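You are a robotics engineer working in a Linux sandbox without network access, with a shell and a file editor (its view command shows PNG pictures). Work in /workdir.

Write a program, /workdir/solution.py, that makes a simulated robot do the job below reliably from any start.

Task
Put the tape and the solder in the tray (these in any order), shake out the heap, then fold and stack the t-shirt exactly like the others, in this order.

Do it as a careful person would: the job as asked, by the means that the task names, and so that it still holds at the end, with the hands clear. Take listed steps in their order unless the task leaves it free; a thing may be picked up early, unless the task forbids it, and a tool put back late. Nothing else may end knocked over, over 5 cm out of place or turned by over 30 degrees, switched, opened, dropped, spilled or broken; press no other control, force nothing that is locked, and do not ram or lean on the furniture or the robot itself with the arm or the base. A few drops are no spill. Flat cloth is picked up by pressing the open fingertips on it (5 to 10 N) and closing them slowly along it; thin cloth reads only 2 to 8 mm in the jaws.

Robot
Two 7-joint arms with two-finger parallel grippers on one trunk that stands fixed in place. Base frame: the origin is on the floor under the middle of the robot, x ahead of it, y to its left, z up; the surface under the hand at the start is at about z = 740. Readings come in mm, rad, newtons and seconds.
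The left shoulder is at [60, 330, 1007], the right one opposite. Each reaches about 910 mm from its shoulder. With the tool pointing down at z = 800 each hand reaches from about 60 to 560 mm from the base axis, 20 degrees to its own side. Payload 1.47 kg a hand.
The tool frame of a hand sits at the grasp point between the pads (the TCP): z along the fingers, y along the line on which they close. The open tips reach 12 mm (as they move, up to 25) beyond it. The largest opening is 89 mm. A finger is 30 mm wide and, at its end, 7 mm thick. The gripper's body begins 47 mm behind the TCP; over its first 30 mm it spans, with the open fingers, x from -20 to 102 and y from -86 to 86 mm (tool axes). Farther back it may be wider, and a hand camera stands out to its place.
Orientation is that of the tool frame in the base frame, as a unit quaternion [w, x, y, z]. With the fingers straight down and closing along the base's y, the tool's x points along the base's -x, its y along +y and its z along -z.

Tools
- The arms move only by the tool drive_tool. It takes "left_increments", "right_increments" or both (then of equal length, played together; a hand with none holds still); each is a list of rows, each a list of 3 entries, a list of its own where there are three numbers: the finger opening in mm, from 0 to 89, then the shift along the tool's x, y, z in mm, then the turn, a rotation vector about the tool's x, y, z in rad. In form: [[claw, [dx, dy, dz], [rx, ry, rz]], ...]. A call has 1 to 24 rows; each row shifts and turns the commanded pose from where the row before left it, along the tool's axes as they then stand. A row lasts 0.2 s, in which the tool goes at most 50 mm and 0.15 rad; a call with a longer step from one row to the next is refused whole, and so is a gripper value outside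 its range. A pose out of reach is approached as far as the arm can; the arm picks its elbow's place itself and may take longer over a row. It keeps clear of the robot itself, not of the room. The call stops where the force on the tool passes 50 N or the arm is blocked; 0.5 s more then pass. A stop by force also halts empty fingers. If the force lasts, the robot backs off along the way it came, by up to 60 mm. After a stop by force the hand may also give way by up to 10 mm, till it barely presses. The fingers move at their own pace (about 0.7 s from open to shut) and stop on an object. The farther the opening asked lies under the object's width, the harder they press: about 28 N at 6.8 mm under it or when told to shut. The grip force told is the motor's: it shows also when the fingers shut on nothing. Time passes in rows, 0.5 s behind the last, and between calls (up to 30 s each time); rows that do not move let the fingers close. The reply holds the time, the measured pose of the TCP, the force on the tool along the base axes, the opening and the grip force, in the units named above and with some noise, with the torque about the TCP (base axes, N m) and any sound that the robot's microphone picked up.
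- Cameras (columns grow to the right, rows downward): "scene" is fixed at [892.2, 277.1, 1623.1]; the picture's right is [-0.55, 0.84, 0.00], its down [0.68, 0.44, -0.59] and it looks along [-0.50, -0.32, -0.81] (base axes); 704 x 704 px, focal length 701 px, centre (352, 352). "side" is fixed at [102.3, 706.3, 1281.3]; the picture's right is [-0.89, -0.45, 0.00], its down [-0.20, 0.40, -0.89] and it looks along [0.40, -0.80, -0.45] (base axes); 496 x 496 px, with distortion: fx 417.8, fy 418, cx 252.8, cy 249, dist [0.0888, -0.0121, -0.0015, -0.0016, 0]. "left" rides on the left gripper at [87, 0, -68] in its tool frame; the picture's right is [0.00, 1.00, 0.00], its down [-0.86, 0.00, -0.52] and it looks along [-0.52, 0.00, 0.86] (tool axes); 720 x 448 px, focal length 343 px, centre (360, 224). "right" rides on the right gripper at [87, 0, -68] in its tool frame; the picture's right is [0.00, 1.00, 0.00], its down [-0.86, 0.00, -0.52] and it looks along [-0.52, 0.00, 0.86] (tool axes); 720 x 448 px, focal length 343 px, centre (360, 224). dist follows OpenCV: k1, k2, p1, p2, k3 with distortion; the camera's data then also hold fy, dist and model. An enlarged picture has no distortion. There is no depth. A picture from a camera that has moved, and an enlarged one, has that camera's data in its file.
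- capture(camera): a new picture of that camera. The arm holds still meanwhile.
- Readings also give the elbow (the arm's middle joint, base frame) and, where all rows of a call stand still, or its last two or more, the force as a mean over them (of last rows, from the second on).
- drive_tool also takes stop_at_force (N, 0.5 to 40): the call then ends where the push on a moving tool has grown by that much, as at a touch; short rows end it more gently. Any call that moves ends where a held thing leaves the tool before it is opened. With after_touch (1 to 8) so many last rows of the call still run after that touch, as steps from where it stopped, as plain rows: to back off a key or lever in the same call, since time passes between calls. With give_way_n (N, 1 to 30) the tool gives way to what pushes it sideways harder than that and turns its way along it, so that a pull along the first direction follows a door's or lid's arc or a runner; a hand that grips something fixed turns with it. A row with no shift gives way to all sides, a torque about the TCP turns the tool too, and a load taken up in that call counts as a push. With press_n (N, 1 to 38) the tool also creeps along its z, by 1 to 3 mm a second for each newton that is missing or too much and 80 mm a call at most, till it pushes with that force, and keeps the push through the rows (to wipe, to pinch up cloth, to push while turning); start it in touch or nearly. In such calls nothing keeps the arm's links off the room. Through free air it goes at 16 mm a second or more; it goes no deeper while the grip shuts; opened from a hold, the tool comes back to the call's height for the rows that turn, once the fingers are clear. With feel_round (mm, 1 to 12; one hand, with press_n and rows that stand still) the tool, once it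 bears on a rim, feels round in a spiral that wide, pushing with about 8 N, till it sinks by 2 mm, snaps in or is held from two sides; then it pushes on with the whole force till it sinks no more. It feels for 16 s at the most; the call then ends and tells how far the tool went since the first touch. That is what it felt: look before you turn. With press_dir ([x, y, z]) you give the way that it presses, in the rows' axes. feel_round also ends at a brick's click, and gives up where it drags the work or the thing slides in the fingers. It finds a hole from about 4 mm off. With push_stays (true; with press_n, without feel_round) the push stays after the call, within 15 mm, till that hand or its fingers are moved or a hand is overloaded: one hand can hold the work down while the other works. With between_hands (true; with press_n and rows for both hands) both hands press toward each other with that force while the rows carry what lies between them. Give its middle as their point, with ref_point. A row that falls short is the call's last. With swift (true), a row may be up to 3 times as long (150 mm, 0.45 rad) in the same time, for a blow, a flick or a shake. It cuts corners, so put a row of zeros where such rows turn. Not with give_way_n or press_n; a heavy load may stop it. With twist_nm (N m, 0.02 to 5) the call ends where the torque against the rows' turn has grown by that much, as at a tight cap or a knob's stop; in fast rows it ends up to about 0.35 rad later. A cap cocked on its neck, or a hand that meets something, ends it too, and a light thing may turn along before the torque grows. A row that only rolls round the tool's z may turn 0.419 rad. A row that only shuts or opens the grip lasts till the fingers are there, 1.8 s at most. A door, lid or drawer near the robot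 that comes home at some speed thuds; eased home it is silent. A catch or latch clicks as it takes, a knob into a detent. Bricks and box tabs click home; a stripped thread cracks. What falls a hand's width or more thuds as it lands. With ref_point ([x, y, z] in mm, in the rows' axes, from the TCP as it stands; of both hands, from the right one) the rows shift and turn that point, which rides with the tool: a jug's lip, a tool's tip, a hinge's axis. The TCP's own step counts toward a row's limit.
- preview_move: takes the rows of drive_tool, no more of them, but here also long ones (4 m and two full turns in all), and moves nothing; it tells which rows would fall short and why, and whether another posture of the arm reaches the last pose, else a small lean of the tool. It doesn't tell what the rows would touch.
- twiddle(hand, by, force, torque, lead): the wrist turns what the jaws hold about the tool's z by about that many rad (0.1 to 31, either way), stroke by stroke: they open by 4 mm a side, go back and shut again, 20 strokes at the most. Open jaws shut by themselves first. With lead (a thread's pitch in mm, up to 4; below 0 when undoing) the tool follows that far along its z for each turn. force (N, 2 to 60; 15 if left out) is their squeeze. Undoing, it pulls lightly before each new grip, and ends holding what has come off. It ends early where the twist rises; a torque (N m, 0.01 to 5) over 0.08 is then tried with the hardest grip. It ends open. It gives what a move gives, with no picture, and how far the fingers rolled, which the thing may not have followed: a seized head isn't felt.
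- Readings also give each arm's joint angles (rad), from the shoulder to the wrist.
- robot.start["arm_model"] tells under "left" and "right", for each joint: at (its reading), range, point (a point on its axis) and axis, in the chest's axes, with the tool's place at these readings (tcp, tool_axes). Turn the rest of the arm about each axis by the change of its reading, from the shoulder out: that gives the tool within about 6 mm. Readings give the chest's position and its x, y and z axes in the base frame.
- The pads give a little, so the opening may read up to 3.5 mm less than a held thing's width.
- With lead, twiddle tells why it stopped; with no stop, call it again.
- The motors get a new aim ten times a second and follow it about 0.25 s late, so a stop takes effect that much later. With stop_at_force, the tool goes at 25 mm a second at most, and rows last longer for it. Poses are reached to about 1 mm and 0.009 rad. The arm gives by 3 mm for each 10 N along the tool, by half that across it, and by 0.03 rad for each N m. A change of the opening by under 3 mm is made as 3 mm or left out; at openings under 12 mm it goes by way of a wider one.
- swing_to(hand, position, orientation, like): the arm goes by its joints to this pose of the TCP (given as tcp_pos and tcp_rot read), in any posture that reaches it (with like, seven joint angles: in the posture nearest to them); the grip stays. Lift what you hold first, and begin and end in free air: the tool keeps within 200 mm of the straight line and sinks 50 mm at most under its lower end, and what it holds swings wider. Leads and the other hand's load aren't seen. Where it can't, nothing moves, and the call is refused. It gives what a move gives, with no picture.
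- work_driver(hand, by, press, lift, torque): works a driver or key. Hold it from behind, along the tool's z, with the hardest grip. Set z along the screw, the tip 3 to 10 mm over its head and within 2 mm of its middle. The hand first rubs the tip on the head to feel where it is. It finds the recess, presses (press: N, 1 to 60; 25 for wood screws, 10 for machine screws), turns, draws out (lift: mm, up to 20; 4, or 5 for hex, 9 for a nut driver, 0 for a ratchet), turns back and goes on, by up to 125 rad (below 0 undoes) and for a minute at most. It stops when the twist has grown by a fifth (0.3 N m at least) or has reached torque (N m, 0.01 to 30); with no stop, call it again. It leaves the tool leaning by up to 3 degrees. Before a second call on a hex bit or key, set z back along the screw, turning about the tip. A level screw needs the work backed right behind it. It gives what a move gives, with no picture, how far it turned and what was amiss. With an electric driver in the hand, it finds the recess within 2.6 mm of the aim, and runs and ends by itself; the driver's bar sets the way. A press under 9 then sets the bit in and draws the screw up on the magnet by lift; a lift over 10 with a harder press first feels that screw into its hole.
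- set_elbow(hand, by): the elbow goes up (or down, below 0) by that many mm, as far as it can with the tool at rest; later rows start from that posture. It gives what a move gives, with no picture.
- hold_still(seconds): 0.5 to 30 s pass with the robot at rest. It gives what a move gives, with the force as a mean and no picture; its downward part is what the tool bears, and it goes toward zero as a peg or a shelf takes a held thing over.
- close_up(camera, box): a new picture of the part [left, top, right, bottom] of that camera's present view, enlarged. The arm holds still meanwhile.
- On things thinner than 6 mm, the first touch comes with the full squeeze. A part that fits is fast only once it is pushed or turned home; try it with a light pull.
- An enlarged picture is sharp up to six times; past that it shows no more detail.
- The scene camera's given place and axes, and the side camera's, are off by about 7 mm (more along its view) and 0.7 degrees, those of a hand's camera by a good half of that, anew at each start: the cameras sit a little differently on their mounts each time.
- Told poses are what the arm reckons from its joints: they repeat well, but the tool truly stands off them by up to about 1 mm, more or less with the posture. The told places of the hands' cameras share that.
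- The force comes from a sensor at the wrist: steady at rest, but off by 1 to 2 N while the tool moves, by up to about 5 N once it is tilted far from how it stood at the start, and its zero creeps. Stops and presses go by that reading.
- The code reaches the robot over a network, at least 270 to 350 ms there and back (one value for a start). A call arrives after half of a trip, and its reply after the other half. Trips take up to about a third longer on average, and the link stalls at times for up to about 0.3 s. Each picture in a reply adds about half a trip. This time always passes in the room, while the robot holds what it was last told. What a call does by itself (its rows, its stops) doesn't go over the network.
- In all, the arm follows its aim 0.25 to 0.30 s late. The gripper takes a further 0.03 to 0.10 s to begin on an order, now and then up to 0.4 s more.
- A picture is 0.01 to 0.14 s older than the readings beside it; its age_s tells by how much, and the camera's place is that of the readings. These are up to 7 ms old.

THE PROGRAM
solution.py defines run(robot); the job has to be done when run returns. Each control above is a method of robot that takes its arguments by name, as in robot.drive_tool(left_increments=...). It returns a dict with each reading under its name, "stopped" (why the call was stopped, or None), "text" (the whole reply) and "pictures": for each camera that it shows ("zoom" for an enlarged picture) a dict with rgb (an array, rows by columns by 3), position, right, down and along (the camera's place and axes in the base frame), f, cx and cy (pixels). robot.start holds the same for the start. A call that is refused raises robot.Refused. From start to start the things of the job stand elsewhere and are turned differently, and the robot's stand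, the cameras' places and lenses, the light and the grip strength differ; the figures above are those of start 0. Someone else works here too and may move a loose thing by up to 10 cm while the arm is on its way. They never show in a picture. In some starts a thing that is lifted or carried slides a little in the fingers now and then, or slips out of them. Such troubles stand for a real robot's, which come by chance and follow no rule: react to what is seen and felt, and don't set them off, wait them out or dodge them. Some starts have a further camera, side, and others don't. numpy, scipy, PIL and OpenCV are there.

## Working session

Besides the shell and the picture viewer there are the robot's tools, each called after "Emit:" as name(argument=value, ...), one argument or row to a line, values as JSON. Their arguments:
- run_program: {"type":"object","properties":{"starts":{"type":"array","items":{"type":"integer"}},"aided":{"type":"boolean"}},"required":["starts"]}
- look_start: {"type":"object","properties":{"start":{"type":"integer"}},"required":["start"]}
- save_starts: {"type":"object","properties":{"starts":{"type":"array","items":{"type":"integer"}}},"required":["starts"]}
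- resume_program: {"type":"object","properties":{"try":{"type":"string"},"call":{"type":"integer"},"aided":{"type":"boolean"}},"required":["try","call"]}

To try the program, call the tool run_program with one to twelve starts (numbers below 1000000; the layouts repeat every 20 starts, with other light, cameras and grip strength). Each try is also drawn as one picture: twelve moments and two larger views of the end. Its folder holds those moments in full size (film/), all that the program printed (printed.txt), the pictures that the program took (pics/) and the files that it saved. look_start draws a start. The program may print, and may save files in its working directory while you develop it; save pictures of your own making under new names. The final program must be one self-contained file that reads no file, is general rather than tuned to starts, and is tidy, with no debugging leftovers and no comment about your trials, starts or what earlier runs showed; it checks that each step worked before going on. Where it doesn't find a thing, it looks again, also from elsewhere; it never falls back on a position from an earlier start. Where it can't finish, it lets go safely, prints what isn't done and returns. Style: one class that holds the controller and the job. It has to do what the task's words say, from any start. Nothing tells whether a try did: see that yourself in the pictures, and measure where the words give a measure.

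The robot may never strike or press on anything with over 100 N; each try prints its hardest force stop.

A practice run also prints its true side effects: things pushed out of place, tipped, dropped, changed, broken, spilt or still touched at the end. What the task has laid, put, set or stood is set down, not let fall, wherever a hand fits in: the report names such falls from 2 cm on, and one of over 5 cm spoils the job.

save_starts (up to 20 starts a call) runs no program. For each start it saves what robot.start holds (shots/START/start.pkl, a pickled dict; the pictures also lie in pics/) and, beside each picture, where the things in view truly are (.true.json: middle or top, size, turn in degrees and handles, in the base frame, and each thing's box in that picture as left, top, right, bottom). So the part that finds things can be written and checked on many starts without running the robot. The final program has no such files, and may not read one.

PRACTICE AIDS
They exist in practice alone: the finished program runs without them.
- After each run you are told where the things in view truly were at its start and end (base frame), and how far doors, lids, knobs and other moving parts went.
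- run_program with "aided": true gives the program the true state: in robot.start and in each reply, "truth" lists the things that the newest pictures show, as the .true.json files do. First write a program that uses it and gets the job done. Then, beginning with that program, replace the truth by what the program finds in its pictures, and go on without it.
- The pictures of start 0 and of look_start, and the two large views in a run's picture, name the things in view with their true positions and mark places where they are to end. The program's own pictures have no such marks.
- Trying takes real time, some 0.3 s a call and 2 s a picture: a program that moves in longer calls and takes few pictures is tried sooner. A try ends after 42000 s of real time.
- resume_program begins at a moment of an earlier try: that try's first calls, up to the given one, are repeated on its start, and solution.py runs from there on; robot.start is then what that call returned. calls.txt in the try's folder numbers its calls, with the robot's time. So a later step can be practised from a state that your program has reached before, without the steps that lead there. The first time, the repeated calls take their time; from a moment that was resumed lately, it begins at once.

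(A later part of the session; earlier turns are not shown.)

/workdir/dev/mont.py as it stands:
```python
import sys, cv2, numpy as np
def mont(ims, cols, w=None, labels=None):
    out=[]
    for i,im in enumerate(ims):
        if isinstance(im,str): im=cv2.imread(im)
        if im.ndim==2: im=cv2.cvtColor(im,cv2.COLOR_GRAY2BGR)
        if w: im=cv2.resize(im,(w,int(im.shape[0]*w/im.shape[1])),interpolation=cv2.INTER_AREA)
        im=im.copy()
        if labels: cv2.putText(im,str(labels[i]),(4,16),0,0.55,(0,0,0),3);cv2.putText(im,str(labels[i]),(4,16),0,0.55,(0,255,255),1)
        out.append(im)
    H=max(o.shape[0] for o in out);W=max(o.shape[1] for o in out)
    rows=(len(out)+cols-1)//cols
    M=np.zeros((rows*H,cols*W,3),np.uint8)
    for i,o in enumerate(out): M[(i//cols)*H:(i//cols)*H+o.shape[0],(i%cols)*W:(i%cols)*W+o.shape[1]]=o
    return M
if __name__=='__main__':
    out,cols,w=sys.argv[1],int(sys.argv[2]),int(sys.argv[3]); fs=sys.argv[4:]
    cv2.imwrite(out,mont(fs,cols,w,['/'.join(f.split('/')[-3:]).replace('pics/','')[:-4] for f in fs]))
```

```bash
cd /workdir; ls; ls dev; wc -l dev/job.py; cat dev/job.py
```

```text
dev
pics
runs
shots
solution.py
start0
view
__pycache__
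base.py
col.py
devjob.py
final_view.py
geo.py
job.py
job_v1.py
kin.py
last.sh
masks.py
mock.py
mont.py
show.py
700 dev/job.py
"""Stow the tape and the solder, shake out the t-shirt, fold it and stack it on its pile."""
import cv2
import numpy as np
from scipy import ndimage, optimize
from scipy.spatial.transform import Rotation

HANDS = ("left", "right")
SIDE = {"left": 1, "right": -1}
SHOULDER = {"left": np.array([60.0, 330.0, 1007.0]), "right": np.array([60.0, -330.0, 1007.0])}
TABLE = 740.0
NEAR_EDGE = 280.0

# Pictures are resampled onto a plan of the table, indexed [x, y].
CELL = 2.0
ORIGIN = np.array([200.0, -940.0])
PLAN = np.stack(np.meshgrid(np.arange(ORIGIN[0], 1080, CELL), np.arange(ORIGIN[1], 400, CELL), indexing="ij"), -1)

# Diameter and height of the small things, and their place along the tray.
SMALL = {"tape": (54.0, 19.0, -24.0), "solder": (40.0, 25.0, 32.0)}
MIDLINE = -45.0
TRAY_HEIGHT = 26.0
TRAY_PARKED = np.array([935.0, 295.0])

# One half of the t-shirt's pattern: across from its middle, up from its hem.
PATTERN = {"hem": (240, 0), "armpit": (240, 392), "underarm": (285, 405), "cuff": (352, 495),
           "shoulder": (208, 603), "neck": (76, 672), "nape": (35, 652)}
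FOLDED = (362.0, 282.0)


class Trouble(Exception):
    """A step did not go as planned."""


def unit(degrees):
    return np.array([np.cos(np.radians(degrees)), np.sin(np.radians(degrees))])


def heading(vector):
    return np.degrees(np.arctan2(vector[1], vector[0]))


def wrap(angle, period=360):
    return (angle + period / 2) % period - period / 2


def norm(vector):
    return np.linalg.norm(vector, axis=-1)


def at(xy, z):
    return np.array([xy[0], xy[1], z], float)


def turned(points, degrees):
    c, s = unit(degrees)
    return np.asarray(points, float) @ np.array([[c, s], [-s, c]])


def tool(azimuth, tilt=0.0):
    """Tool axes with the camera on the side of the azimuth, the fingers leaning that way from straight down."""
    return Rotation.from_euler("ZY", [azimuth, -tilt], degrees=True).as_matrix() @ np.diag([1.0, -1.0, -1.0])


def tip_length(opening):
    """How far the fingertips reach beyond the TCP."""
    return 25.6 - 0.00265 * (opening - 19) ** 2


class Job:
    def __init__(self, robot):
        self.robot = robot
        self.now = robot.start
        self.claw = {hand: 89.0 for hand in HANDS}
        self.wood = {}
        self.pile = None
        self.tray_home = None

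    # ---------------------------------------------------------------- moving

    def pos(self, hand):
        return np.array(self.now[hand + "_tcp_pos"], float)

    def axes(self, hand):
        w, x, y, z = self.now[hand + "_tcp_rot"]
        return Rotation.from_quat([x, y, z, w]).as_matrix()

    def width(self, hand):
        return self.now[hand + "_width"]

    def call(self, control, **arguments):
        try:
            reply = getattr(self.robot, control)(**arguments)
        except self.robot.Refused as refusal:
            raise Trouble(f"{control} was refused: {refusal}")
        if "clock" in reply and "left_tcp_pos" in reply:
            self.now = reply
        return reply

    @staticmethod
    def stretch(hand, point, axes):
        """Distance from the shoulder to the wrist that a pose needs."""
        arm = np.asarray(point) - 247 * axes[:, 2] - SHOULDER[hand]
        along = arm @ axes[:, 2]
        return np.hypot(along, norm(arm - along * axes[:, 2]) - 76)

    @staticmethod
    def bearing(hand, point):
        return heading(np.asarray(point)[:2] - SHOULDER[hand][:2])

    def easy(self, hand, point, least=0, azimuth=None):
        """The most upright orientation in which the hand reaches a point with ease, rolled to an azimuth if given."""
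        bearing = self.bearing(hand, point)
        roll = Rotation.from_euler("z", 0 if azimuth is None else bearing - azimuth, degrees=True).as_matrix()
        options = [tool(bearing, tilt) @ roll for tilt in sorted(range(least or -40, 120, 2), key=abs)]
        return min(options, key=lambda axes: max(abs(self.stretch(hand, point, axes) - 425), 185))

    def go(self, *legs, step=48.0, **options):
        """Drive through legs of {hand: (position, axes, opening)}; None keeps what is, a leg may set its own step."""
        hands = [hand for hand in HANDS if any(hand in leg for leg in legs)]
        last = {hand: (self.pos(hand), self.axes(hand), self.claw[hand]) for hand in hands}
        way = []
        for leg in legs:
            goal = {hand: tuple(old if new is None else new for old, new in zip(last[hand], leg.get(hand, [None] * 3)))
                    for hand in hands}
            shift = {hand: np.asarray(goal[hand][0], float) - last[hand][0] for hand in hands}
            turn = {hand: Rotation.from_matrix(last[hand][1].T @ goal[hand][1]).as_rotvec() for hand in hands}
            most = 0.42 if options.get("swift") else 0.14
            count = int(np.ceil(max([1] + [max(norm(shift[hand]) / leg.get("step", step), norm(turn[hand]) / most)
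                                           for hand in hands])))
            for part in np.arange(1, count + 1) / count:
                way.append({hand: (last[hand][0] + shift[hand] * part,
                                   last[hand][1] @ Rotation.from_rotvec(turn[hand] * part).as_matrix(), goal[hand][2])
                            for hand in hands})
            last = {hand: (np.asarray(goal[hand][0], float),) + goal[hand][1:] for hand in hands}
        for first in range(0, len(way), 24):
            if not self.drive(way[first:first + 24], options):
                return False
        return True

    def drive(self, way, options):
        """Play up to 24 poses in one call; False if it ended at the touch that was asked for."""
        limits = (149.0, 0.44) if options.get("swift") else (49.9, 0.149)
        rows = {}
        for hand in way[0]:
            point, axes = self.pos(hand), self.axes(hand)
            rows[hand + "_increments"] = []
            for pose in way:
                steps = [axes.T @ (pose[hand][0] - point), Rotation.from_matrix(axes.T @ pose[hand][1]).as_rotvec()]
                shift, turn = (move * min(1, limit / (norm(move) + 1e-9)) for move, limit in zip(steps, limits))
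                point, axes = point + axes @ shift, axes @ Rotation.from_rotvec(turn).as_matrix()
                rows[hand + "_increments"].append([float(pose[hand][2]), shift.tolist(), turn.tolist()])
        reply = self.call("drive_tool", **rows, **options)
        stopped = reply["stopped"]
        if not stopped:
            self.claw.update({hand: pose[2] for hand, pose in way[-1].items()})
            for hand, pose in way[-1].items():
                if norm(self.pos(hand) - pose[0]) > 25:
                    raise Trouble(f"the {hand} hand fell short")
            return True
        if "stop_at_force" in options and "left the tool" not in stopped:
            return False
        raise Trouble(stopped)

    def move(self, hand, point=None, axes=None, opening=None, **options):
        return self.go({hand: (point, axes, opening)}, **options)

    def swing(self, hand, point, azimuth, tilt):
        """Go by the joints to a pose in free air, ending with the elbow up and no joint wound up."""
        x, y, z, w = Rotation.from_matrix(tool(azimuth, tilt)).as_quat()
        like = [-SIDE[hand] * np.radians(self.bearing(hand, point)), 0.0, 0.0, 1.8, 0.0, 1.3, 0.0]
        self.call("swing_to", hand=hand, position=[float(v) for v in point], orientation=[w, x, y, z], like=like)

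    # ---------------------------------------------------------------- seeing

    def picture(self, camera):
        return self.sorted_colours(self.call("capture", camera=camera)["pictures"][camera], camera)

    def sorted_colours(self, picture, camera):
        """Add to a picture which pixels show what, judging their colour against that of the table."""
        light = np.log(cv2.GaussianBlur(picture["rgb"].astype(np.float32), (0, 0), 0.8) + 6)
        colour = np.stack([light[..., 0] - light[..., 1], light[..., 2] - light[..., 1], light[..., 1]], -1)
        wood = (colour[..., 0] > 0.02) & (colour[..., 0] < 0.48) & (colour[..., 1] < -0.2) & (colour[..., 2] > 4)
        if wood.mean() > 0.1 or camera not in self.wood:
            self.wood[camera] = np.median(colour[wood], 0)
        red, blue, bright = np.moveaxis(colour - self.wood[camera], -1, 0)
        return dict(picture, bright=bright,
                    cloth=(red > 0.27) & (blue > 0.13),
                    table=(abs(red) < 0.27) & (abs(blue) < 0.16) & (bright > -1.3),
                    tape=(red < -0.3) & (blue > 0.65) & (bright > -1.3),
                    tray=(red < -0.5) & (blue < 0.3),
                    solder=(abs(red + 0.17) < 0.14) & (blue > 0.15) & (blue < 0.6) & (bright > -0.3),
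                    letters=(red < 0.2) & (blue > 0.16) & (bright > -0.25))

    @staticmethod
    def plan(picture, layer, z):
        """One layer of a picture, laid onto the plan at the height z."""
        ray = np.dstack([PLAN, np.full(PLAN.shape[:2], z)]) - np.array(picture["position"])
        depth = np.maximum(ray @ np.array(picture["along"]), 1e-3)
        column, row = (np.clip(picture["f"] * (ray @ np.array(picture[axis])) / depth + picture[centre] - 0.5, -9, 9999)
                       for axis, centre in (("right", "cx"), ("down", "cy")))
        return cv2.remap(picture[layer].astype(np.float32), column.astype(np.float32), row.astype(np.float32),
                         cv2.INTER_LINEAR)

    @staticmethod
    def blobs(mask, most):
        """The connected parts of a mask, the largest first."""
        _, labels, stats, _ = cv2.connectedComponentsWithStats(mask.astype(np.uint8))
        return [labels == label for label in 1 + np.argsort(-stats[1:, cv2.CC_STAT_AREA])[:most]]

    @staticmethod
    def outline(mask):
        contour = max(cv2.findContours(mask.astype(np.uint8), cv2.RETR_EXTERNAL, cv2.CHAIN_APPROX_NONE)[0], key=len)
        return ORIGIN + contour[:, 0, ::-1] * CELL

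    def spot_small(self, picture, name):
        """Where the tape or the solder stands in a picture, or None."""
        diameter, height, _ = SMALL[name]
        z = TABLE + height * (0.6 if name == "tape" else 1)
        ground = self.plan(picture, "table", z) + self.plan(picture, "tray", z)
        for blob in self.blobs(self.plan(picture, name, z) > 0.5, 12):
            if not 0.25 < blob.sum() * CELL ** 2 / diameter ** 2 < 1.6:
                continue
            if name == "tape":
                centre, radius = cv2.minEnclosingCircle(self.outline(blob).astype(np.float32))
            else:
                depth = ndimage.distance_transform_edt(ndimage.binary_fill_holes(blob)) * CELL
                centre, radius = PLAN[depth > depth.max() - 2].mean(0), depth.max()
            around = abs(norm(PLAN - centre) - diameter / 2 - 12) < 5
            if 0.7 < 2 * radius / diameter < 1.4 and ground[around].mean() > 0.5 and centre[0] > NEAR_EDGE:
                return np.array(centre)
        return None

    def spot_tray(self, picture):
        """The tray's middle and the heading of its long side (to the left) in a picture, or None."""
        for blob in self.blobs(self.plan(picture, "tray", TABLE + TRAY_HEIGHT - 2) > 0.5, 1):
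            centre, size, angle = cv2.minAreaRect(self.outline(blob).astype(np.float32))
            if 108 < min(size) and max(size) < 160:
                return np.array(centre), 90 + wrap(angle, 90)
        return None

    def search(self, hand, spot, what, places):
        """Look from the present pose, then from the given places, until the spotter finds its thing."""
        for place in [None] + list(places):
            if place is not None:
                self.go({hand: (at(self.pos(hand), max(self.pos(hand)[2], 980)), None, None)},
                        {hand: (place, tool(self.bearing(hand, place), 25), 89)})
            found = spot(self.picture(hand))
            if found is not None:
                return found
        raise Trouble(f"the {what} was not found")

    # ---------------------------------------------------------------- tape, solder and tray

    def find_tray(self):
        """Find the tray with the left hand's camera, which ends up right above it."""
        places = ([750, 290, 1080], [420, 120, 1080], [480, -100, 1080])
        centre, _ = self.search("left", self.spot_tray, "tray", places)
        azimuth = self.bearing("left", centre)
        point = at(centre - unit(azimuth) * 60, 960)
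        self.move("left", point, self.easy("left", point, 30), 89)
        return self.search("left", self.spot_tray, "tray", places)

    def stow(self, name):
        """Bring the tape or the solder into the tray, until it is seen there."""
        diameter, height, offset = SMALL[name]
        places = ([420, -450, 1100], [420, 0, 1100], [680, -250, 1100], [330, -250, 1100])
        for _ in range(6):
            self.move("right", [400, -200, 1120], tool(10, 25), 89)
            thing = self.search("right", lambda picture: self.spot_small(picture, name), name, places)
            tray, along = self.search("right", self.spot_tray, "tray", places[1:] + places[:1])
            if np.all(abs(turned(thing - tray, -along)) < np.array([66, 61]) - diameter / 2):
                return
            try:
                self.carry(name, thing, tray, along)
            except Trouble as trouble:
                print(f"{name}: {trouble}")
            self.move("right", at(self.pos("right"), 960), opening=min(89, self.width("right") + 10))
        raise Trouble(f"the {name} is not in the tray")

    def carry(self, name, thing, tray, along):
        diameter, height, offset = SMALL[name]
        axes = tool(along)
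        eye = unit(along) * 45
        self.move("right", at(tray - eye, 930), axes, 89)
        tray, along = self.spot_tray(self.picture("right")) or (tray, along)
        for _ in range(4):
            self.go({"right": (at(thing - eye, 930), axes, 89)}, {"right": (at(thing, 830), axes, 89)})
            seen = self.spot_small(self.picture("right"), name)
            if seen is None:
                raise Trouble("it is no longer there")
            thing, moved = seen, norm(seen - thing)
            if moved < 15:
                break
        low = TABLE + tip_length(diameter) + 3
        self.move("right", at(thing, TABLE + height + 28), axes, diameter + 24)
        if not self.move("right", at(thing, low), step=10, stop_at_force=6):
            raise Trouble("the fingers met something")
        self.move("right", opening=diameter - 8)
        if self.width("right") < diameter - 6:
            raise Trouble("the grip is empty")
        goal = tray + unit(along) * offset + unit(along - 90) * (8 if name == "solder" else 0)
        over = low + TRAY_HEIGHT + 8
        self.go({"right": (at(thing, over), None, None)}, {"right": (at(goal, over), tool(along), None)})
< truncated lines 327-474 >
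...th and width."""
        for place in ([430, -620, 1200], [520, -600, 1280], [380, -520, 1280]):
            self.move("right", place, tool(-20, 32), 0)
            picture = self.picture("right")
            mask = self.plan(picture, "cloth", TABLE + 36) > 0.5
            for blob in self.blobs(ndimage.binary_opening(mask, iterations=3), 3):
                centre, size, angle = cv2.minAreaRect(self.outline(blob).astype(np.float32))
                if 260 < min(size) < 350 and 340 < max(size) < 440 and blob.sum() * CELL ** 2 > 0.8 * np.prod(size):
                    self.pile = (np.array(centre), wrap(angle, 90), np.array([max(size), min(size)]))
                    return
        raise Trouble("the pile was not found")

    # ---------------------------------------------------------------- handling cloth

    def pinch_lean(self, hand, point, along):
        """Azimuth and tilt that reach a point on the table with the fingers closing most nearly across a heading."""
        bearing = self.bearing(hand, point)
        least = 0 if SIDE[hand] * point[1] > -60 or point[0] > 520 else 30 if SIDE[hand] * point[1] > -200 else 45
        options = [(bearing + turn, tilt) for tilt in range(least, 60, 5) for turn in range(-150, 151, 5)
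                   if abs(turn) <= (45 if least else 90 if tilt else 150)
                   and self.stretch(hand, *self.touching(point, bearing + turn, tilt, 40)[:2]) < 634]
        if not options:
            raise Trouble(f"the {hand} hand cannot reach the cloth")
        return min(options, key=lambda lean: abs(wrap(lean[0] - along, 180)) + 0.05 * abs(wrap(lean[0] - along))
                   + lean[1] + 0.02 * abs(lean[0] - bearing))

    @staticmethod
    def touching(point, azimuth, tilt, opening, lift=0.0):
        """The pose in which the fingertips stand on a point of the table, or some way above it."""
        length, (cosine, sine) = tip_length(opening), unit(tilt)
        back = (length + 0.4 * max(lift - 30, 0)) * sine - 10 * min(1, tilt / 15)
        return at(point - unit(azimuth) * back, TABLE + lift + length * cosine + 15 * sine), tool(azimuth, tilt), opening

    def pinch(self, grips, opening=50, lift=0.0, drift=None):
        """Pinch up the cloth at {hand: (point, heading of the fingers' broad side)}.

        A hand with a drift moves that way as it shuts, so that its finger on that side leaves the cloth where it is."""
        leans = {hand: self.pinch_lean(hand, *grip) for hand, grip in grips.items()}

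        def leg(width, above):
            return {hand: self.touching(grips[hand][0] + (drift or {}).get(hand, 0) * (opening - width) / 2,
                                        *leans[hand], width, lift + above) for hand in grips}

        self.go(dict(leg(opening, 110), step=90), dict(leg(opening, 12), step=40), leg(opening, 0),
                leg(opening / 2, 0), leg(0, 0), swift=True)
        self.check_hold(*grips)

    def check_hold(self, *hands):
        for hand in hands:
            if self.width(hand) < 1:
                raise Trouble(f"the {hand} hand holds no cloth")

    def let_go(self, *hands, sweep=None):
        """Open and rise; a sweep of the opening fingers wipes the pinched ridge flat."""
        ends = {hand: self.pos(hand) + at((sweep or {}).get(hand, (0, 0)), 4) for hand in hands}
        self.go({hand: (self.pos(hand) + [0, 0, 4], None, 30) for hand in hands},
                {hand: (ends[hand] + [0, 0, 4], None, 30) for hand in hands} | {"step": 20},
                {hand: (ends[hand] + [0, 0, 50] - self.axes(hand)[:, 2] * 50, None, 40) for hand in hands})

    def both(self, left, right, least=0, **extra):
        return dict(left=(left, self.easy("left", left, least), None),
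                    right=(right, self.easy("right", right, least), None), **extra)

    @staticmethod
    def shakes(points, count):
        """Legs that jerk the hands down from their points and up again."""
        return [dict({hand: (np.asarray(point) - [0, 0, drop], None, None) for hand, point in points.items()}, step=140)
                for drop in (110, 0) * count]

    def tauten(self, most):
        """Draw the hands apart until the cloth between them is taut; gives their distance."""
        left, right = self.pos("left"), self.pos("right")
        apart = (left - right) / norm(left - right) * most / 2
        self.go({"left": (left + apart, None, None), "right": (right - apart, None, None)}, step=6, stop_at_force=2.5)
        self.check_hold(*HANDS)
        return norm(self.pos("left") - self.pos("right"))

    def between(self, start, end, count, least=0):
        """Legs that take both hands from one pair of points to another."""
        start, end = np.array(start, float), np.array(end, float)
        return [self.both(*(start + (end - start) * part), least) for part in np.arange(1, count + 1) / count]

    # ---------------------------------------------------------------- shaking out

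    def shake_loose(self, mask):
        """Hang the shirt by a jutting corner, take the lowest corner too, shake it and lay it down between them."""
        edge = self.outline(mask)
        middle = PLAN[mask].mean(0)
        edge = edge[(norm(edge - SHOULDER["right"][:2]) < 810) & (edge[:, 0] > NEAR_EDGE + 5) & (edge[:, 1] < 365)]
        far = edge[np.argmax(norm(edge - middle))]
        tip, into = self.tip_near(mask, far, heading(far - middle), 10)
        self.move("left", [420, 400, 1150], tool(0, 30), 60, step=90, swift=True)
        self.pinch({"right": (tip + unit(into) * 20, self.bearing("right", tip) + wrap(into - self.bearing("right", tip), 180))}, 60)
        start, top, low = self.pos("right") + [0, 0, 150], np.array([480, 0, 1580]), np.array([480, -440, 940])
        side = np.array([450, 170, 1530])
        rise = [start + (top - start) * part for part in (0, 0.33, 0.66, 1)]
        fall = [side + (low - side) * part for part in (0, 0.33, 0.66, 1)]
        self.go(*({"right": (point, self.easy("right", point), None), "step": 80} for point in rise),
                *self.shakes({"right": top}, 3), swift=True)
        self.check_hold("right")
        self.go(*({"right": (point, self.easy("right", point, 20), None), "step": 55} for point in fall),
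                {"left": ([480, 170, 1120], tool(-25, 32), 60), "step": 90}, swift=True)
        mask, _ = self.shirt_mask([self.picture("left")])
        edge = self.outline(mask)
        tip, into = self.tip_near(mask, edge[np.argmax(edge[:, 1])], 90, 10)
        length = norm(tip - low[:2]) + low[2] - TABLE
        self.pinch({"left": (tip + unit(into) * 16, into)}, 44)
        half = np.array([0, np.clip(length - 170, 300, 640) / 2, 0])
        middle = np.array([480, -110, 1230])
        self.go(*self.between([self.pos(hand) for hand in HANDS], [middle + half, middle - half], 2), step=80, swift=True)
        half[1] = self.tauten(260) / 2 - 8
        near, far = np.array([330, -110, 1190]), np.array([760, -110, TABLE + 38])
        self.go(self.both(middle + half, middle - half), *self.shakes({"left": middle + half, "right": middle - half}, 2),
                self.both(near + half, near - half),
                *self.between([near + half, near - half], [far + half, far - half], 3), step=60, swift=True)
        self.let_go(*HANDS)

    def corner_grips(self, mask, shape, name, inset):
        """The points at which to pinch a pair of corners, or None if one of them is not out in the open."""
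        points = []
        for side in (1, -1):
            tip, into, off = self.corner(mask, shape, name, side)
            if off > 75:
                return None
            points.append(tip + unit(into) * inset)
        return points if norm(points[0] - points[1]) > 1.6 * PATTERN[name][0] else None

    def pinch_pair(self, points, opening=40):
        """Pinch two points, the first with the left hand, closing along the line between them."""
        along = heading(points[0] - points[1]) - 90
        self.pinch({hand: (point, along) for hand, point in zip(HANDS, points)}, opening)

    def span(self):
        """Middle, heading and half length of the line from the right hand to the left, and how each is turned to it."""
        left, right = (self.pos(hand) for hand in HANDS)
        across = 90 + wrap(heading(left - right) - 90)
        twists = {hand: wrap(heading(self.axes(hand)[:, 1]) + 180 - across) for hand in HANDS}
        return (left + right) / 2, across, norm(left - right) / 2, twists

    def pair(self, middle, across, radius, twists, **extra):
        """A leg that has the hands on both sides of a middle, turned along with the line between them."""
        points = {hand: np.asarray(middle) + at(unit(across) * radius * SIDE[hand], 0) for hand in HANDS}
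        return dict({hand: (point, self.easy(hand, point, 0, across - 90 + twists[hand]), None)
                     for hand, point in points.items()}, **extra)

    def hoist(self, top, goal, reach):
        """Legs that lift what both hands hold to a top, turning the line between them to a heading."""
        start, across, radius, twists = self.span()
        return [self.pair(start + (top - start) * part, goal + (across - goal) * rest,
                          reach + (radius - 8 - reach) * rest ** 2, twists)
                for part, rest in ((0.1, 1), (0.3, 0.75), (0.5, 0.5), (0.75, 0.25), (1, 0))]

    def change_hands(self):
        """Set the two cuffs down one behind the other, and take each with the other hand."""
        _, across, _, twists = self.span()
        goal = 0 if across < 90 else 180
        end = np.array([500, 0, TABLE + 34])
        self.go(*self.hoist(end + [0, -210, 540], goal, 160),
                *(self.pair(end + [0, -210 * part, 540 * part ** 2], goal, 160, twists) for part in (0.66, 0.33, 0)),
                step=80, swift=True)
        self.check_hold(*HANDS)
        points = [self.pos(hand)[:2] + self.axes(hand)[:2, 2] * 20 - [0, 8] for hand in HANDS[::-1]]
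        self.let_go(*HANDS)
        self.go({hand: (self.pos(hand) + [0, 170 * SIDE[hand], 40], tool(self.bearing(hand, self.pos(hand))), None)
                 for hand in HANDS},
                {hand: (at(point + [0, 170 * SIDE[hand]], 880), tool(0), None) for hand, point in zip(HANDS, points)},
                step=100, swift=True)
        self.pinch_pair(points, 50)

    def lay_out(self):
        """Shake the shirt by its cuffs and lay it toward the robot, the yoke dropping over the table's edge."""
        top = np.array([520, MIDLINE, 1440])
        twists = self.span()[3]
        self.go(*self.hoist(top, 90, 290), step=80, swift=True)
        radius = self.tauten(180) / 2 - 4

        def leg(x, z, step):
            return self.pair([x, MIDLINE, z], 90, radius, twists, step=step)

        self.go(leg(*top[::2], 50), *self.shakes({hand: top + [0, radius * SIDE[hand], 0] for hand in HANDS}, 2),
                leg(670, 1420, 52), leg(820, 1380, 54), leg(825, 1330, 55), leg(800, 1260, 80),
                leg(650, 1130, 70), leg(450, 1000, 85), leg(300, 950, 80), leg(240, 920, 70), swift=True)
        self.go(leg(245, 840, 45), leg(262, TABLE + 40, 35), leg(375, TABLE + 30, 38), swift=True)
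        self.check_hold(*HANDS)
        self.let_go(*HANDS)

    def spread(self, points):
        if points[0][1] - points[1][1] > -60 and all(
                norm(point - SHOULDER[hand][:2]) < 850 for hand, point in zip(HANDS, points)):
            self.pinch_pair(points, 50)
        else:
            self.pinch_pair(points[::-1], 50)
            self.change_hands()
        self.lay_out()

    def draw_out(self, points):
        """Lift the body by its hem until the pleats fall open, and lay it away from the robot."""
        self.pinch_pair(points, 36)
        start, across, radius, twists = self.span()
        ends = [np.array([872, MIDLINE + SIDE[hand] * (radius + 2)]) for hand in HANDS]
        leans = [self.pinch_lean(hand, end, 0) for hand, end in zip(HANDS, ends)]
        arc = [(590, 950), (520, 1120), (510, 1220), (630, 1150), (770, 980)]
        self.go(*(self.pair([x, MIDLINE, z], 90, radius, twists) for x, z in arc),
                *({hand: self.touching(end, *lean, 0, lift) for hand, end, lean in zip(HANDS, ends, leans)}
                  for lift in (50, 6)), step=60, swift=True)
        self.check_hold(*HANDS)
        self.let_go(*HANDS)

    # ---------------------------------------------------------------- folding

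    def turn_over(self, ends, leans, height=0.85):
        """Carry what the hands hold over half circles to their ends."""
        starts = {hand: (self.pos(hand), self.axes(hand)) for hand in ends}
        goals = {hand: self.touching(ends[hand], *leans[hand], 0, 8) for hand in ends}
        legs = []
        for angle in np.arange(1, 9) * 22.5:
            (cosine, sine), leg = unit(angle), {}
            for hand, (start, axes) in starts.items():
                way, part = goals[hand][0] - start, (1 - cosine) / 2
                turn = Rotation.from_matrix(axes.T @ goals[hand][1]).as_rotvec()
                leg[hand] = (start + way * part + [0, 0, height * sine * norm(way) / 2],
                             axes @ Rotation.from_rotvec(turn * part).as_matrix(), None)
            legs.append(leg)
        self.go(*legs, step=45)
        self.check_hold(*ends)

    def fold_side(self, mask, shape, side):
        """Fold a side of the flat shirt in, with its sleeve, by the corner of the hem and the cuff."""
        far, near = HANDS[::side]
        out, up = unit(shape[2]) * side, unit(shape[2] + 90)
        hem = self.corner(mask, shape, "hem", side)[0] - out * 24 + up * 22
        tip, into, _ = self.corner(mask, shape, "cuff", side)
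        self.pinch({far: (hem, shape[2] - 90), near: (tip + unit(into) * 24, heading(out))}, 36, drift={far: -out})
        ends = {far: hem + out * ((self.placed([side * (FOLDED[1] - 198), 0], shape) - hem) @ out),
                near: self.placed([side * (FOLDED[1] - 325), 500], shape)}
        self.turn_over(ends, {far: self.pinch_lean(far, ends[far], shape[2] - 90),
                              near: self.pinch_lean(near, tip, heading(out))})
        self.let_go(*HANDS, sweep={far: -out * 30, near: -out * 30})

    def fold_hem(self, mask, shape):
        """Fold the lower part of the narrowed shirt up onto its shoulders."""
        up, grips, drift, ends = unit(shape[2] + 90), {}, {}, {}
        for hand in HANDS:
            out = unit(shape[2]) * SIDE[hand]
            tip, _ = self.tip_near(mask, self.placed([SIDE[hand] * FOLDED[1] / 2, 0], shape), heading(out - up))
            grips[hand], drift[hand] = (tip - out * 26 + up * 22, shape[2] - 90), -out
            ends[hand] = self.placed([SIDE[hand] * (FOLDED[1] / 2 - 42), 2 * (PATTERN["neck"][1] - FOLDED[0]) - 45], shape)
        self.pinch(grips, 36, 2, drift)
        self.turn_over(ends, {hand: (shape[2] - 90, 0) for hand in HANDS}, 0.8)
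        self.let_go(*HANDS, sweep={hand: up * 25 for hand in HANDS})
```

```bash
cd /workdir; cat solution.py; cat dev/devjob.py; cat dev/last.sh; cat dev/mock.py; cat /tmp/m/t.py
```

```text
import sys; sys.path.insert(0,'/workdir/dev')
from devjob import *
def run(robot):
    j=Dev(robot,'013_start6')
    try:
        m,L=j.shirt_mask([j.picture(h) for h in HANDS])
        P=[]
        for side in (1,-1):
            tip,into=j.tip_near(m,np.array([700,-25+side*240]),side*45,120); P.append(tip+unit(into)*24)
        j.draw_out(P)
        m,L=j.survey(); sh,q=j.fit_shape(m); say('area',m.sum()*4,'letters',L,I(sh),round(q,2),'clock',j.now['clock'])
    except Trouble as t:
        say('TROUBLE',t); j.picture('scene')
import sys,time,pickle,builtins,os
sys.path.insert(0,'/workdir/dev')
import job
from job import *
import show
def log(*a):
    with open('log.txt','a') as f: builtins.print(*a,file=f)
def say(*a): builtins.print(*a); log('##',*a)
job.print=say
def I(v): return np.round(np.asarray(v,float)).astype(int).tolist()
class Dev(Job):
    def __init__(s,robot,load=None):
        super().__init__(robot); s.t0=s.t=time.time(); s.n=0; s.k=0; s.truth=robot.start.get('truth')
        if load:
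            s.__dict__.update(pickle.load(open(f'/workdir/runs/{load}/state.pkl','rb'))); s.save()
            for h in HANDS: s.claw[h]=0 if s.width(h)<12 else s.width(h)
    def save(s): pickle.dump({k:getattr(s,k) for k in ('pile','tray_home','wood')},open('state.pkl','wb'))
    def call(s,control,**a):
        r=super().call(control,**a); t=time.time(); s.n+=1; s.truth=r.get('truth') or s.truth
        who=[f.function for f in __import__('inspect').stack()[1:7] if f.function not in('drive','go','move','call','<genexpr>','<listcomp>')][:2]
        if 'left_tcp_pos' in r:
            hands=[h for h in HANDS if h+'_increments' in a or a.get('hand')==h] or HANDS
            extra=[l[:230] for l in r['text'].split('\n') if not l.startswith(('clock','left_','right_','chest','stopped')) and 'allow a turn' not in l]
            log(s.n,'/'.join(who[::-1]),len(a.get(hands[0]+'_increments',[])),'r%.0f(+%.0f) c%.1f'%(t-s.t0,t-s.t,r['clock']),(r['stopped'] or '')[:80],' | '.join('%s%s w%.1f F%s q%s'%(h[0],I(s.pos(h)),s.width(h),I(r[h+'_wrist_force']),np.round(r[h+'_joint angles'],1).tolist()) for h in hands).replace(', ',','),extra or '')
        else:
            log(s.n,control,a,'+%.0f'%(t-s.t))
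            for x in r.get('truth') or []:
                if x['name']=='red t-shirt' and x['neck']!=getattr(s,'neck',0): s.neck=x['neck']; log('    ',{k:(I(v) if isinstance(v,list) else v) for k,v in x.items() if k in('own_corners','neck','lies_open','top_z')})
        s.t=t; return r
    def thing(s,name): return [t for t in s.truth or [] if t['name']==name and 'centre' in t]
    def shirt_mask(s,pics):
        m,L=super().shirt_mask(pics); s.mask=m; s.im=show.rgbplan(s,pics); s.k+=1; s.shape=None; s.pts=[]; s.draw(); log('   mask',s.k,'area',m.sum()*4,'letters',L); return m,L
    def draw(s):
        if hasattr(s,'im'): cv2.imwrite('see%02d.png'%s.k,show.draw(s,s.im,s.mask,s.shape,s.pts))
    def fit_shape(s,m):
        sh,q=super().fit_shape(m); s.shape=sh; s.draw(); log('   fit',I(sh),round(q,3)); return sh,q
    def pinch(s,grips,*a,**k):
        if hasattr(s,'im'): s.pts+=[g[0] for g in grips.values()]; s.draw()
        log('   pinch',{h:(I(g[0]),I(g[1]),I(s.pinch_lean(h,*g))) for h,g in grips.items()},a,k); return super().pinch(grips,*a,**k)
    def tauten(s,*a,**k):
        g=super().tauten(*a,**k); log('   taut',g); return g
cd /workdir; date; d=$(ls -d runs/* | tail -1); cut -c1-${1:-230} $d/log.txt; python3 dev/mont.py view/a.png 2 800 $d/see*.png
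"""offline stand-in: integrates rows, checks reach, renders a given plan picture"""
import sys; sys.path.insert(0,'/workdir/dev')
from devjob import *
class Mock:
    class Refused(Exception): pass
    def __init__(s,scenes=()):
        s.P={'left':np.array([440,130,1290.]),'right':np.array([440,-230,1290.])}; s.R={h:tool(0,30) for h in HANDS}; s.w={h:60 for h in HANDS}; s.clock=0
        s.scenes=list(scenes); s.start=s.read(); s.worst=0
    def read(s,stop=None):
        r={'clock':s.clock,'stopped':stop,'text':''}
        for h in HANDS:
            x,y,z,w=Rotation.from_matrix(s.R[h]).as_quat()
            r.update({h+'_tcp_pos':s.P[h].tolist(),h+'_tcp_rot':[w,x,y,z],h+'_width':max(s.w[h],5),h+'_wrist_force':[0,0,0],h+'_joint angles':[0]*7,h+'_finger_force':0})
        return r
    def drive_tool(s,swift=False,stop_at_force=None,**a):
        n=0
        for h in HANDS:
            rows=a.get(h+'_increments') or []; assert len(rows)<=24
            if stop_at_force and len(a)>1: rows=rows[:len(rows)//2]
            bad=[]
            for c,d,r in rows:
                assert 0<=c<=89 and norm(d)<=(150 if swift else 50) and norm(r)<=(.45 if swift else .15)
                s.P[h]=s.P[h]+s.R[h]@d; s.R[h]=s.R[h]@Rotation.from_rotvec(r).as_matrix(); s.w[h]=c
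                if Job.stretch(h,s.P[h],s.R[h])>640: bad.append((I(s.P[h]),I(Job.stretch(h,s.P[h],s.R[h]))))
            if bad: say('REACH',h,bad)
            n=max(n,len(rows))
        s.clock+=.85+.2*n
        return s.read('force changed' if stop_at_force and len(a)>1 else None)
    def hold_still(s,seconds): s.clock+=seconds; return s.read()
    def swing_to(s,hand,position,orientation,like):
        w,x,y,z=orientation; s.P[hand]=np.array(position); s.R[hand]=Rotation.from_quat([x,y,z,w]).as_matrix(); return s.read()
    def capture(s,camera):
        R=s.R[camera]; p=dict(position=s.P[camera]+R@[87,0,-68],right=R@[0,1,0],down=R@[-.857,0,-.515],along=R@[-.515,0,.857],f=343,cx=360,cy=224)
        u,v=np.meshgrid(np.arange(720)+.5,np.arange(448)+.5); d=p['along']+p['right']*((u-360)/343)[...,None]+p['down']*((v-224)/343)[...,None]
        Q=(p['position']+d*((744-p['position'][2])/d[...,2])[...,None])[...,:2]; ij=((Q-ORIGIN)/CELL).astype(np.float32)
        im=np.zeros(PLAN.shape[:2]+(3,),np.uint8); im[PLAN[...,0]>280]=(165,135,95); im[s.scene]=(150,55,55)
        p['rgb']=cv2.remap(im,ij[...,1],ij[...,0],cv2.INTER_LINEAR); s.clock+=.4
        return {'pictures':{camera:p},'stopped':None,'text':''}
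    def show(s,j,shape): s.scene=j.layers(np.array(shape,float),ORIGIN,CELL,PLAN.shape[:2])>0
import sys; sys.path.insert(0,'/workdir/dev')
from mock import *
open('log.txt','w')
r=Mock(); j=Dev(r)
r.show(j,[555,-45,90,0,600]); m,_=j.survey(); s,q=j.fit_shape(m)
j.fold_side(m,s,1); j.fold_side(m,s,-1)
r.scene&=abs(PLAN[...,1]+45)<141; m,_=j.survey(); j.fold_hem(m,s)
```

```bash
cd /workdir; sed -n 325,478p dev/job.py
```

```text
                    raise Trouble("the fingers met something")
                self.move("left", opening=0)
                if self.width("left") < 1:
                    raise Trouble("the grip is empty")
                bend = (tray + goal) / 2 + [0, 50 * (norm(tray - goal) > 300)]
                self.go({"left": hold(bend, (along + goal_along) / 2) + (0,)}, {"left": hold(goal, goal_along) + (0,)},
                        step=30)
            except Trouble as trouble:
                print(f"tray: {trouble}")
            self.move("left", opening=20)
            self.move("left", self.pos("left") - self.axes("left")[:, 2] * 110)
        raise Trouble("the tray could not be moved")

    # ---------------------------------------------------------------- the shape of the shirt

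    def shirt_mask(self, pictures):
        """The loose shirt on the plan, and how much of its print shows (mm2)."""
        votes = np.zeros(PLAN.shape[:2])
        letters = np.zeros(PLAN.shape[:2], bool)
        for picture in pictures:
            eye = np.array(picture["position"])
            weight = 1 / (1 + (norm(PLAN - eye[:2]) / (eye[2] - TABLE)) ** 2) ** 3
            cloth, table, tray, white = (self.plan(picture, layer, TABLE + 4)
                                         for layer in ("cloth", "table", "tray", "letters"))
            if self.pile is not None:
                shadow = self.pile_shadow(eye)
                cloth, white, table = cloth * ~shadow, white * ~shadow, table + 0.01 * shadow
            votes += weight * (cloth - table - tray)
            letters |= white > 0.5
        unknown = (abs(votes) < 1e-5) & (PLAN[..., 0] > NEAR_EDGE) & (PLAN[..., 1] < 375)
        gap, nearest = ndimage.distance_transform_edt(unknown, return_indices=True)
        mask = ndimage.binary_opening((votes[tuple(nearest)] > 0) & (gap * CELL < 25), iterations=2)
        for blob in self.blobs(ndimage.binary_closing(mask, iterations=2), 1):
            blob = ndimage.binary_fill_holes(blob)
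            return blob, (letters & ndimage.binary_erosion(blob, iterations=5)).sum() * CELL ** 2
        raise Trouble("the shirt was not found")

    def pile_shadow(self, eye):
        """The part of the plan that the pile covers, seen from a camera."""
        centre, angle, size = self.pile
        corners = centre + turned(np.array([[1, 1], [1, -1], [-1, -1], [-1, 1]]) * (size / 2 + 12), angle)
        corners = np.vstack([corners, eye[:2] + (corners - eye[:2]) * (eye[2] - TABLE) / (eye[2] - TABLE - 45)])
        hull = cv2.convexHull(np.round((corners - ORIGIN) / CELL)[:, ::-1].astype(np.int32))
        return cv2.fillConvexPoly(np.zeros(PLAN.shape[:2], np.uint8), hull, 1) > 0

    @staticmethod
    def placed(points, shape):
        """Where points of the pattern lie for a shape: x, y, heading, and a crease's heading and distance."""
        points = np.asarray(points, float) - [0, 350]
        beyond = np.maximum(points @ unit(shape[3]) - shape[4], 0)
        return turned(points - 2 * beyond[..., None] * unit(shape[3]), shape[2]) + shape[:2]

    def layers(self, shape, corner, cell, size):
        """How many plies (0 to 2) of a shape lie over each cell of a raster."""
        half = np.array(list(PATTERN.values()), float)
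        ring = np.vstack([half, half[::-1] * [-1, 1], half[:1]])
        beyond = (ring - [0, 350]) @ unit(shape[3]) - shape[4]
        plies = np.zeros(size, np.uint8)
        for side in (beyond, -beyond):
            part = []
            for k in range(len(ring) - 1):
                if side[k] > 0:
                    part.append(ring[k])
                if side[k] * side[k + 1] < 0:
                    part.append(ring[k] + (ring[k + 1] - ring[k]) * side[k] / (side[k] - side[k + 1]))
            if part:
                pixels = np.round((self.placed(part, shape) - corner)[:, ::-1] / cell * 16).astype(np.int32)
                plies += cv2.fillPoly(np.zeros(size, np.uint8), [pixels], 1, shift=4)
        return plies

    def fit_shape(self, mask):
        """The pattern, creased once at the most, that best matches a mask, and how well (0 to 1)."""
        coarse = mask[::3, ::3]
        cell = 3 * CELL
        seen = (PLAN[::3, ::3, 0] > NEAR_EDGE) | coarse

        def rings(image):
            centre = np.array(ndimage.center_of_mass(image))
            polar = cv2.warpPolar(image.astype(np.float32), (28, 72), tuple(centre[::-1]), 560 / cell,
                                  cv2.INTER_LINEAR + cv2.WARP_FILL_OUTLIERS)
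            return centre * cell, polar * np.sqrt(np.arange(28) + 0.5)

        def misfit(shape):
            model = (self.layers(shape, ORIGIN, cell, coarse.shape) > 0) & seen
            return 1 - (model & coarse).sum() / (model | coarse).sum()

        middle, target = rings(coarse)
        guesses = []
        for crease in [(0, 600)] + [(angle, far) for angle in np.arange(0.1, 360, 10) for far in range(10, 330, 28)]:
            centre, polar = rings(self.layers(np.array([0, 0, 0, *crease]), np.full(2, -600), cell, (200, 200)) > 0)
            match = np.fft.irfft((np.fft.rfft(polar, axis=0) * np.fft.rfft(target, axis=0).conj()).sum(1))
            angle = 5 * np.argmax(match)
            place = ORIGIN + middle - turned(centre - 600, angle)
            guesses.append(((polar ** 2).sum() - 2 * match.max(), np.array([*place, angle, *crease])))
        flat = guesses[0][1]
        guesses = [flat] + [shape for _, shape in sorted(guesses, key=lambda guess: guess[0])[:12]]
        fits = [optimize.minimize(misfit, shape, method="Nelder-Mead", options={
            "initial_simplex": shape + np.vstack([np.zeros(5), np.diag([15, 15, 4, 6, 20])]), "maxfev": 220})
            for shape in guesses]
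        best = min(fits[1:], key=lambda fit: fit.fun)
        best = fits[0] if fits[0].fun < best.fun + 0.015 else best
        return best.x, 1 - best.fun

    def tip_near(self, mask, point, outward, radius=70):
        """The corner of a mask near a point that juts out most in a direction, and the heading into the cloth."""
        edge = self.outline(mask)
        edge = edge[norm(edge - point) < max(radius, norm(edge - point).min() + 20)]
        tip = edge[np.argmax(edge @ unit(outward))]
        cloth = PLAN[mask]
        return tip, heading(cloth[norm(cloth - tip) < 45].mean(0) - tip)

    def corner(self, mask, shape, name, side):
        """A corner of the pattern as it really lies: its tip, the heading into it, and its distance from the fit."""
        spot = np.array(PATTERN[name]) * [side, 1]
        inward = np.array({"hem": (-1, 1), "cuff": (-1.3, -0.5), "shoulder": (-0.4, -1)}[name]) * [side, 1]
        point, inner = self.placed([spot, spot + inward * 50], shape)
        tip, into = self.tip_near(mask, point, heading(point - inner))
        return tip, into, norm(tip - point)

    def survey(self):
        """Raise both empty hands over the table and see how the shirt lies."""
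        self.go({"left": ([440, 130, 1290], tool(-10, 38), 0), "right": ([440, -230, 1290], tool(0, 38), 0)},
                step=90, swift=True)
        return self.shirt_mask([self.picture(hand) for hand in HANDS])

    def find_pile(self):
        """Measure the pile with the right hand's camera: middle, heading of the collar, length and width."""
        for place in ([430, -620, 1200], [520, -600, 1280], [380, -520, 1280]):
            self.move("right", place, tool(-20, 32), 0)
            picture = self.picture("right")
            mask = self.plan(picture, "cloth", TABLE + 36) > 0.5
            for blob in self.blobs(ndimage.binary_opening(mask, iterations=3), 3):
                centre, size, angle = cv2.minAreaRect(self.outline(blob).astype(np.float32))
                if 260 < min(size) < 350 and 340 < max(size) < 440 and blob.sum() * CELL ** 2 > 0.8 * np.prod(size):
                    self.pile = (np.array(centre), wrap(angle, 90), np.array([max(size), min(size)]))
                    return
        raise Trouble("the pile was not found")

    # ---------------------------------------------------------------- handling cloth

    def pinch_lean(self, hand, point, along):
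        """Azimuth and tilt that reach a point on the table with the fingers closing most nearly across a heading."""
        bearing = self.bearing(hand, point)
        least = 0 if SIDE[hand] * point[1] > -60 or point[0] > 520 else 30 if SIDE[hand] * point[1] > -200 else 45
        options = [(bearing + turn, tilt) for tilt in range(least, 60, 5) for turn in range(-150, 151, 5)
                   if abs(turn) <= (45 if least else 90 if tilt else 150)
                   and self.stretch(hand, *self.touching(point, bearing + turn, tilt, 40)[:2]) < 634]
        if not options:
            raise Trouble(f"the {hand} hand cannot reach the cloth")
        return min(options, key=lambda lean: abs(wrap(lean[0] - along, 180)) + 0.05 * abs(wrap(lean[0] - along))
                   + lean[1] + 0.02 * abs(lean[0] - bearing))

    @staticmethod
    def touching(point, azimuth, tilt, opening, lift=0.0):
```

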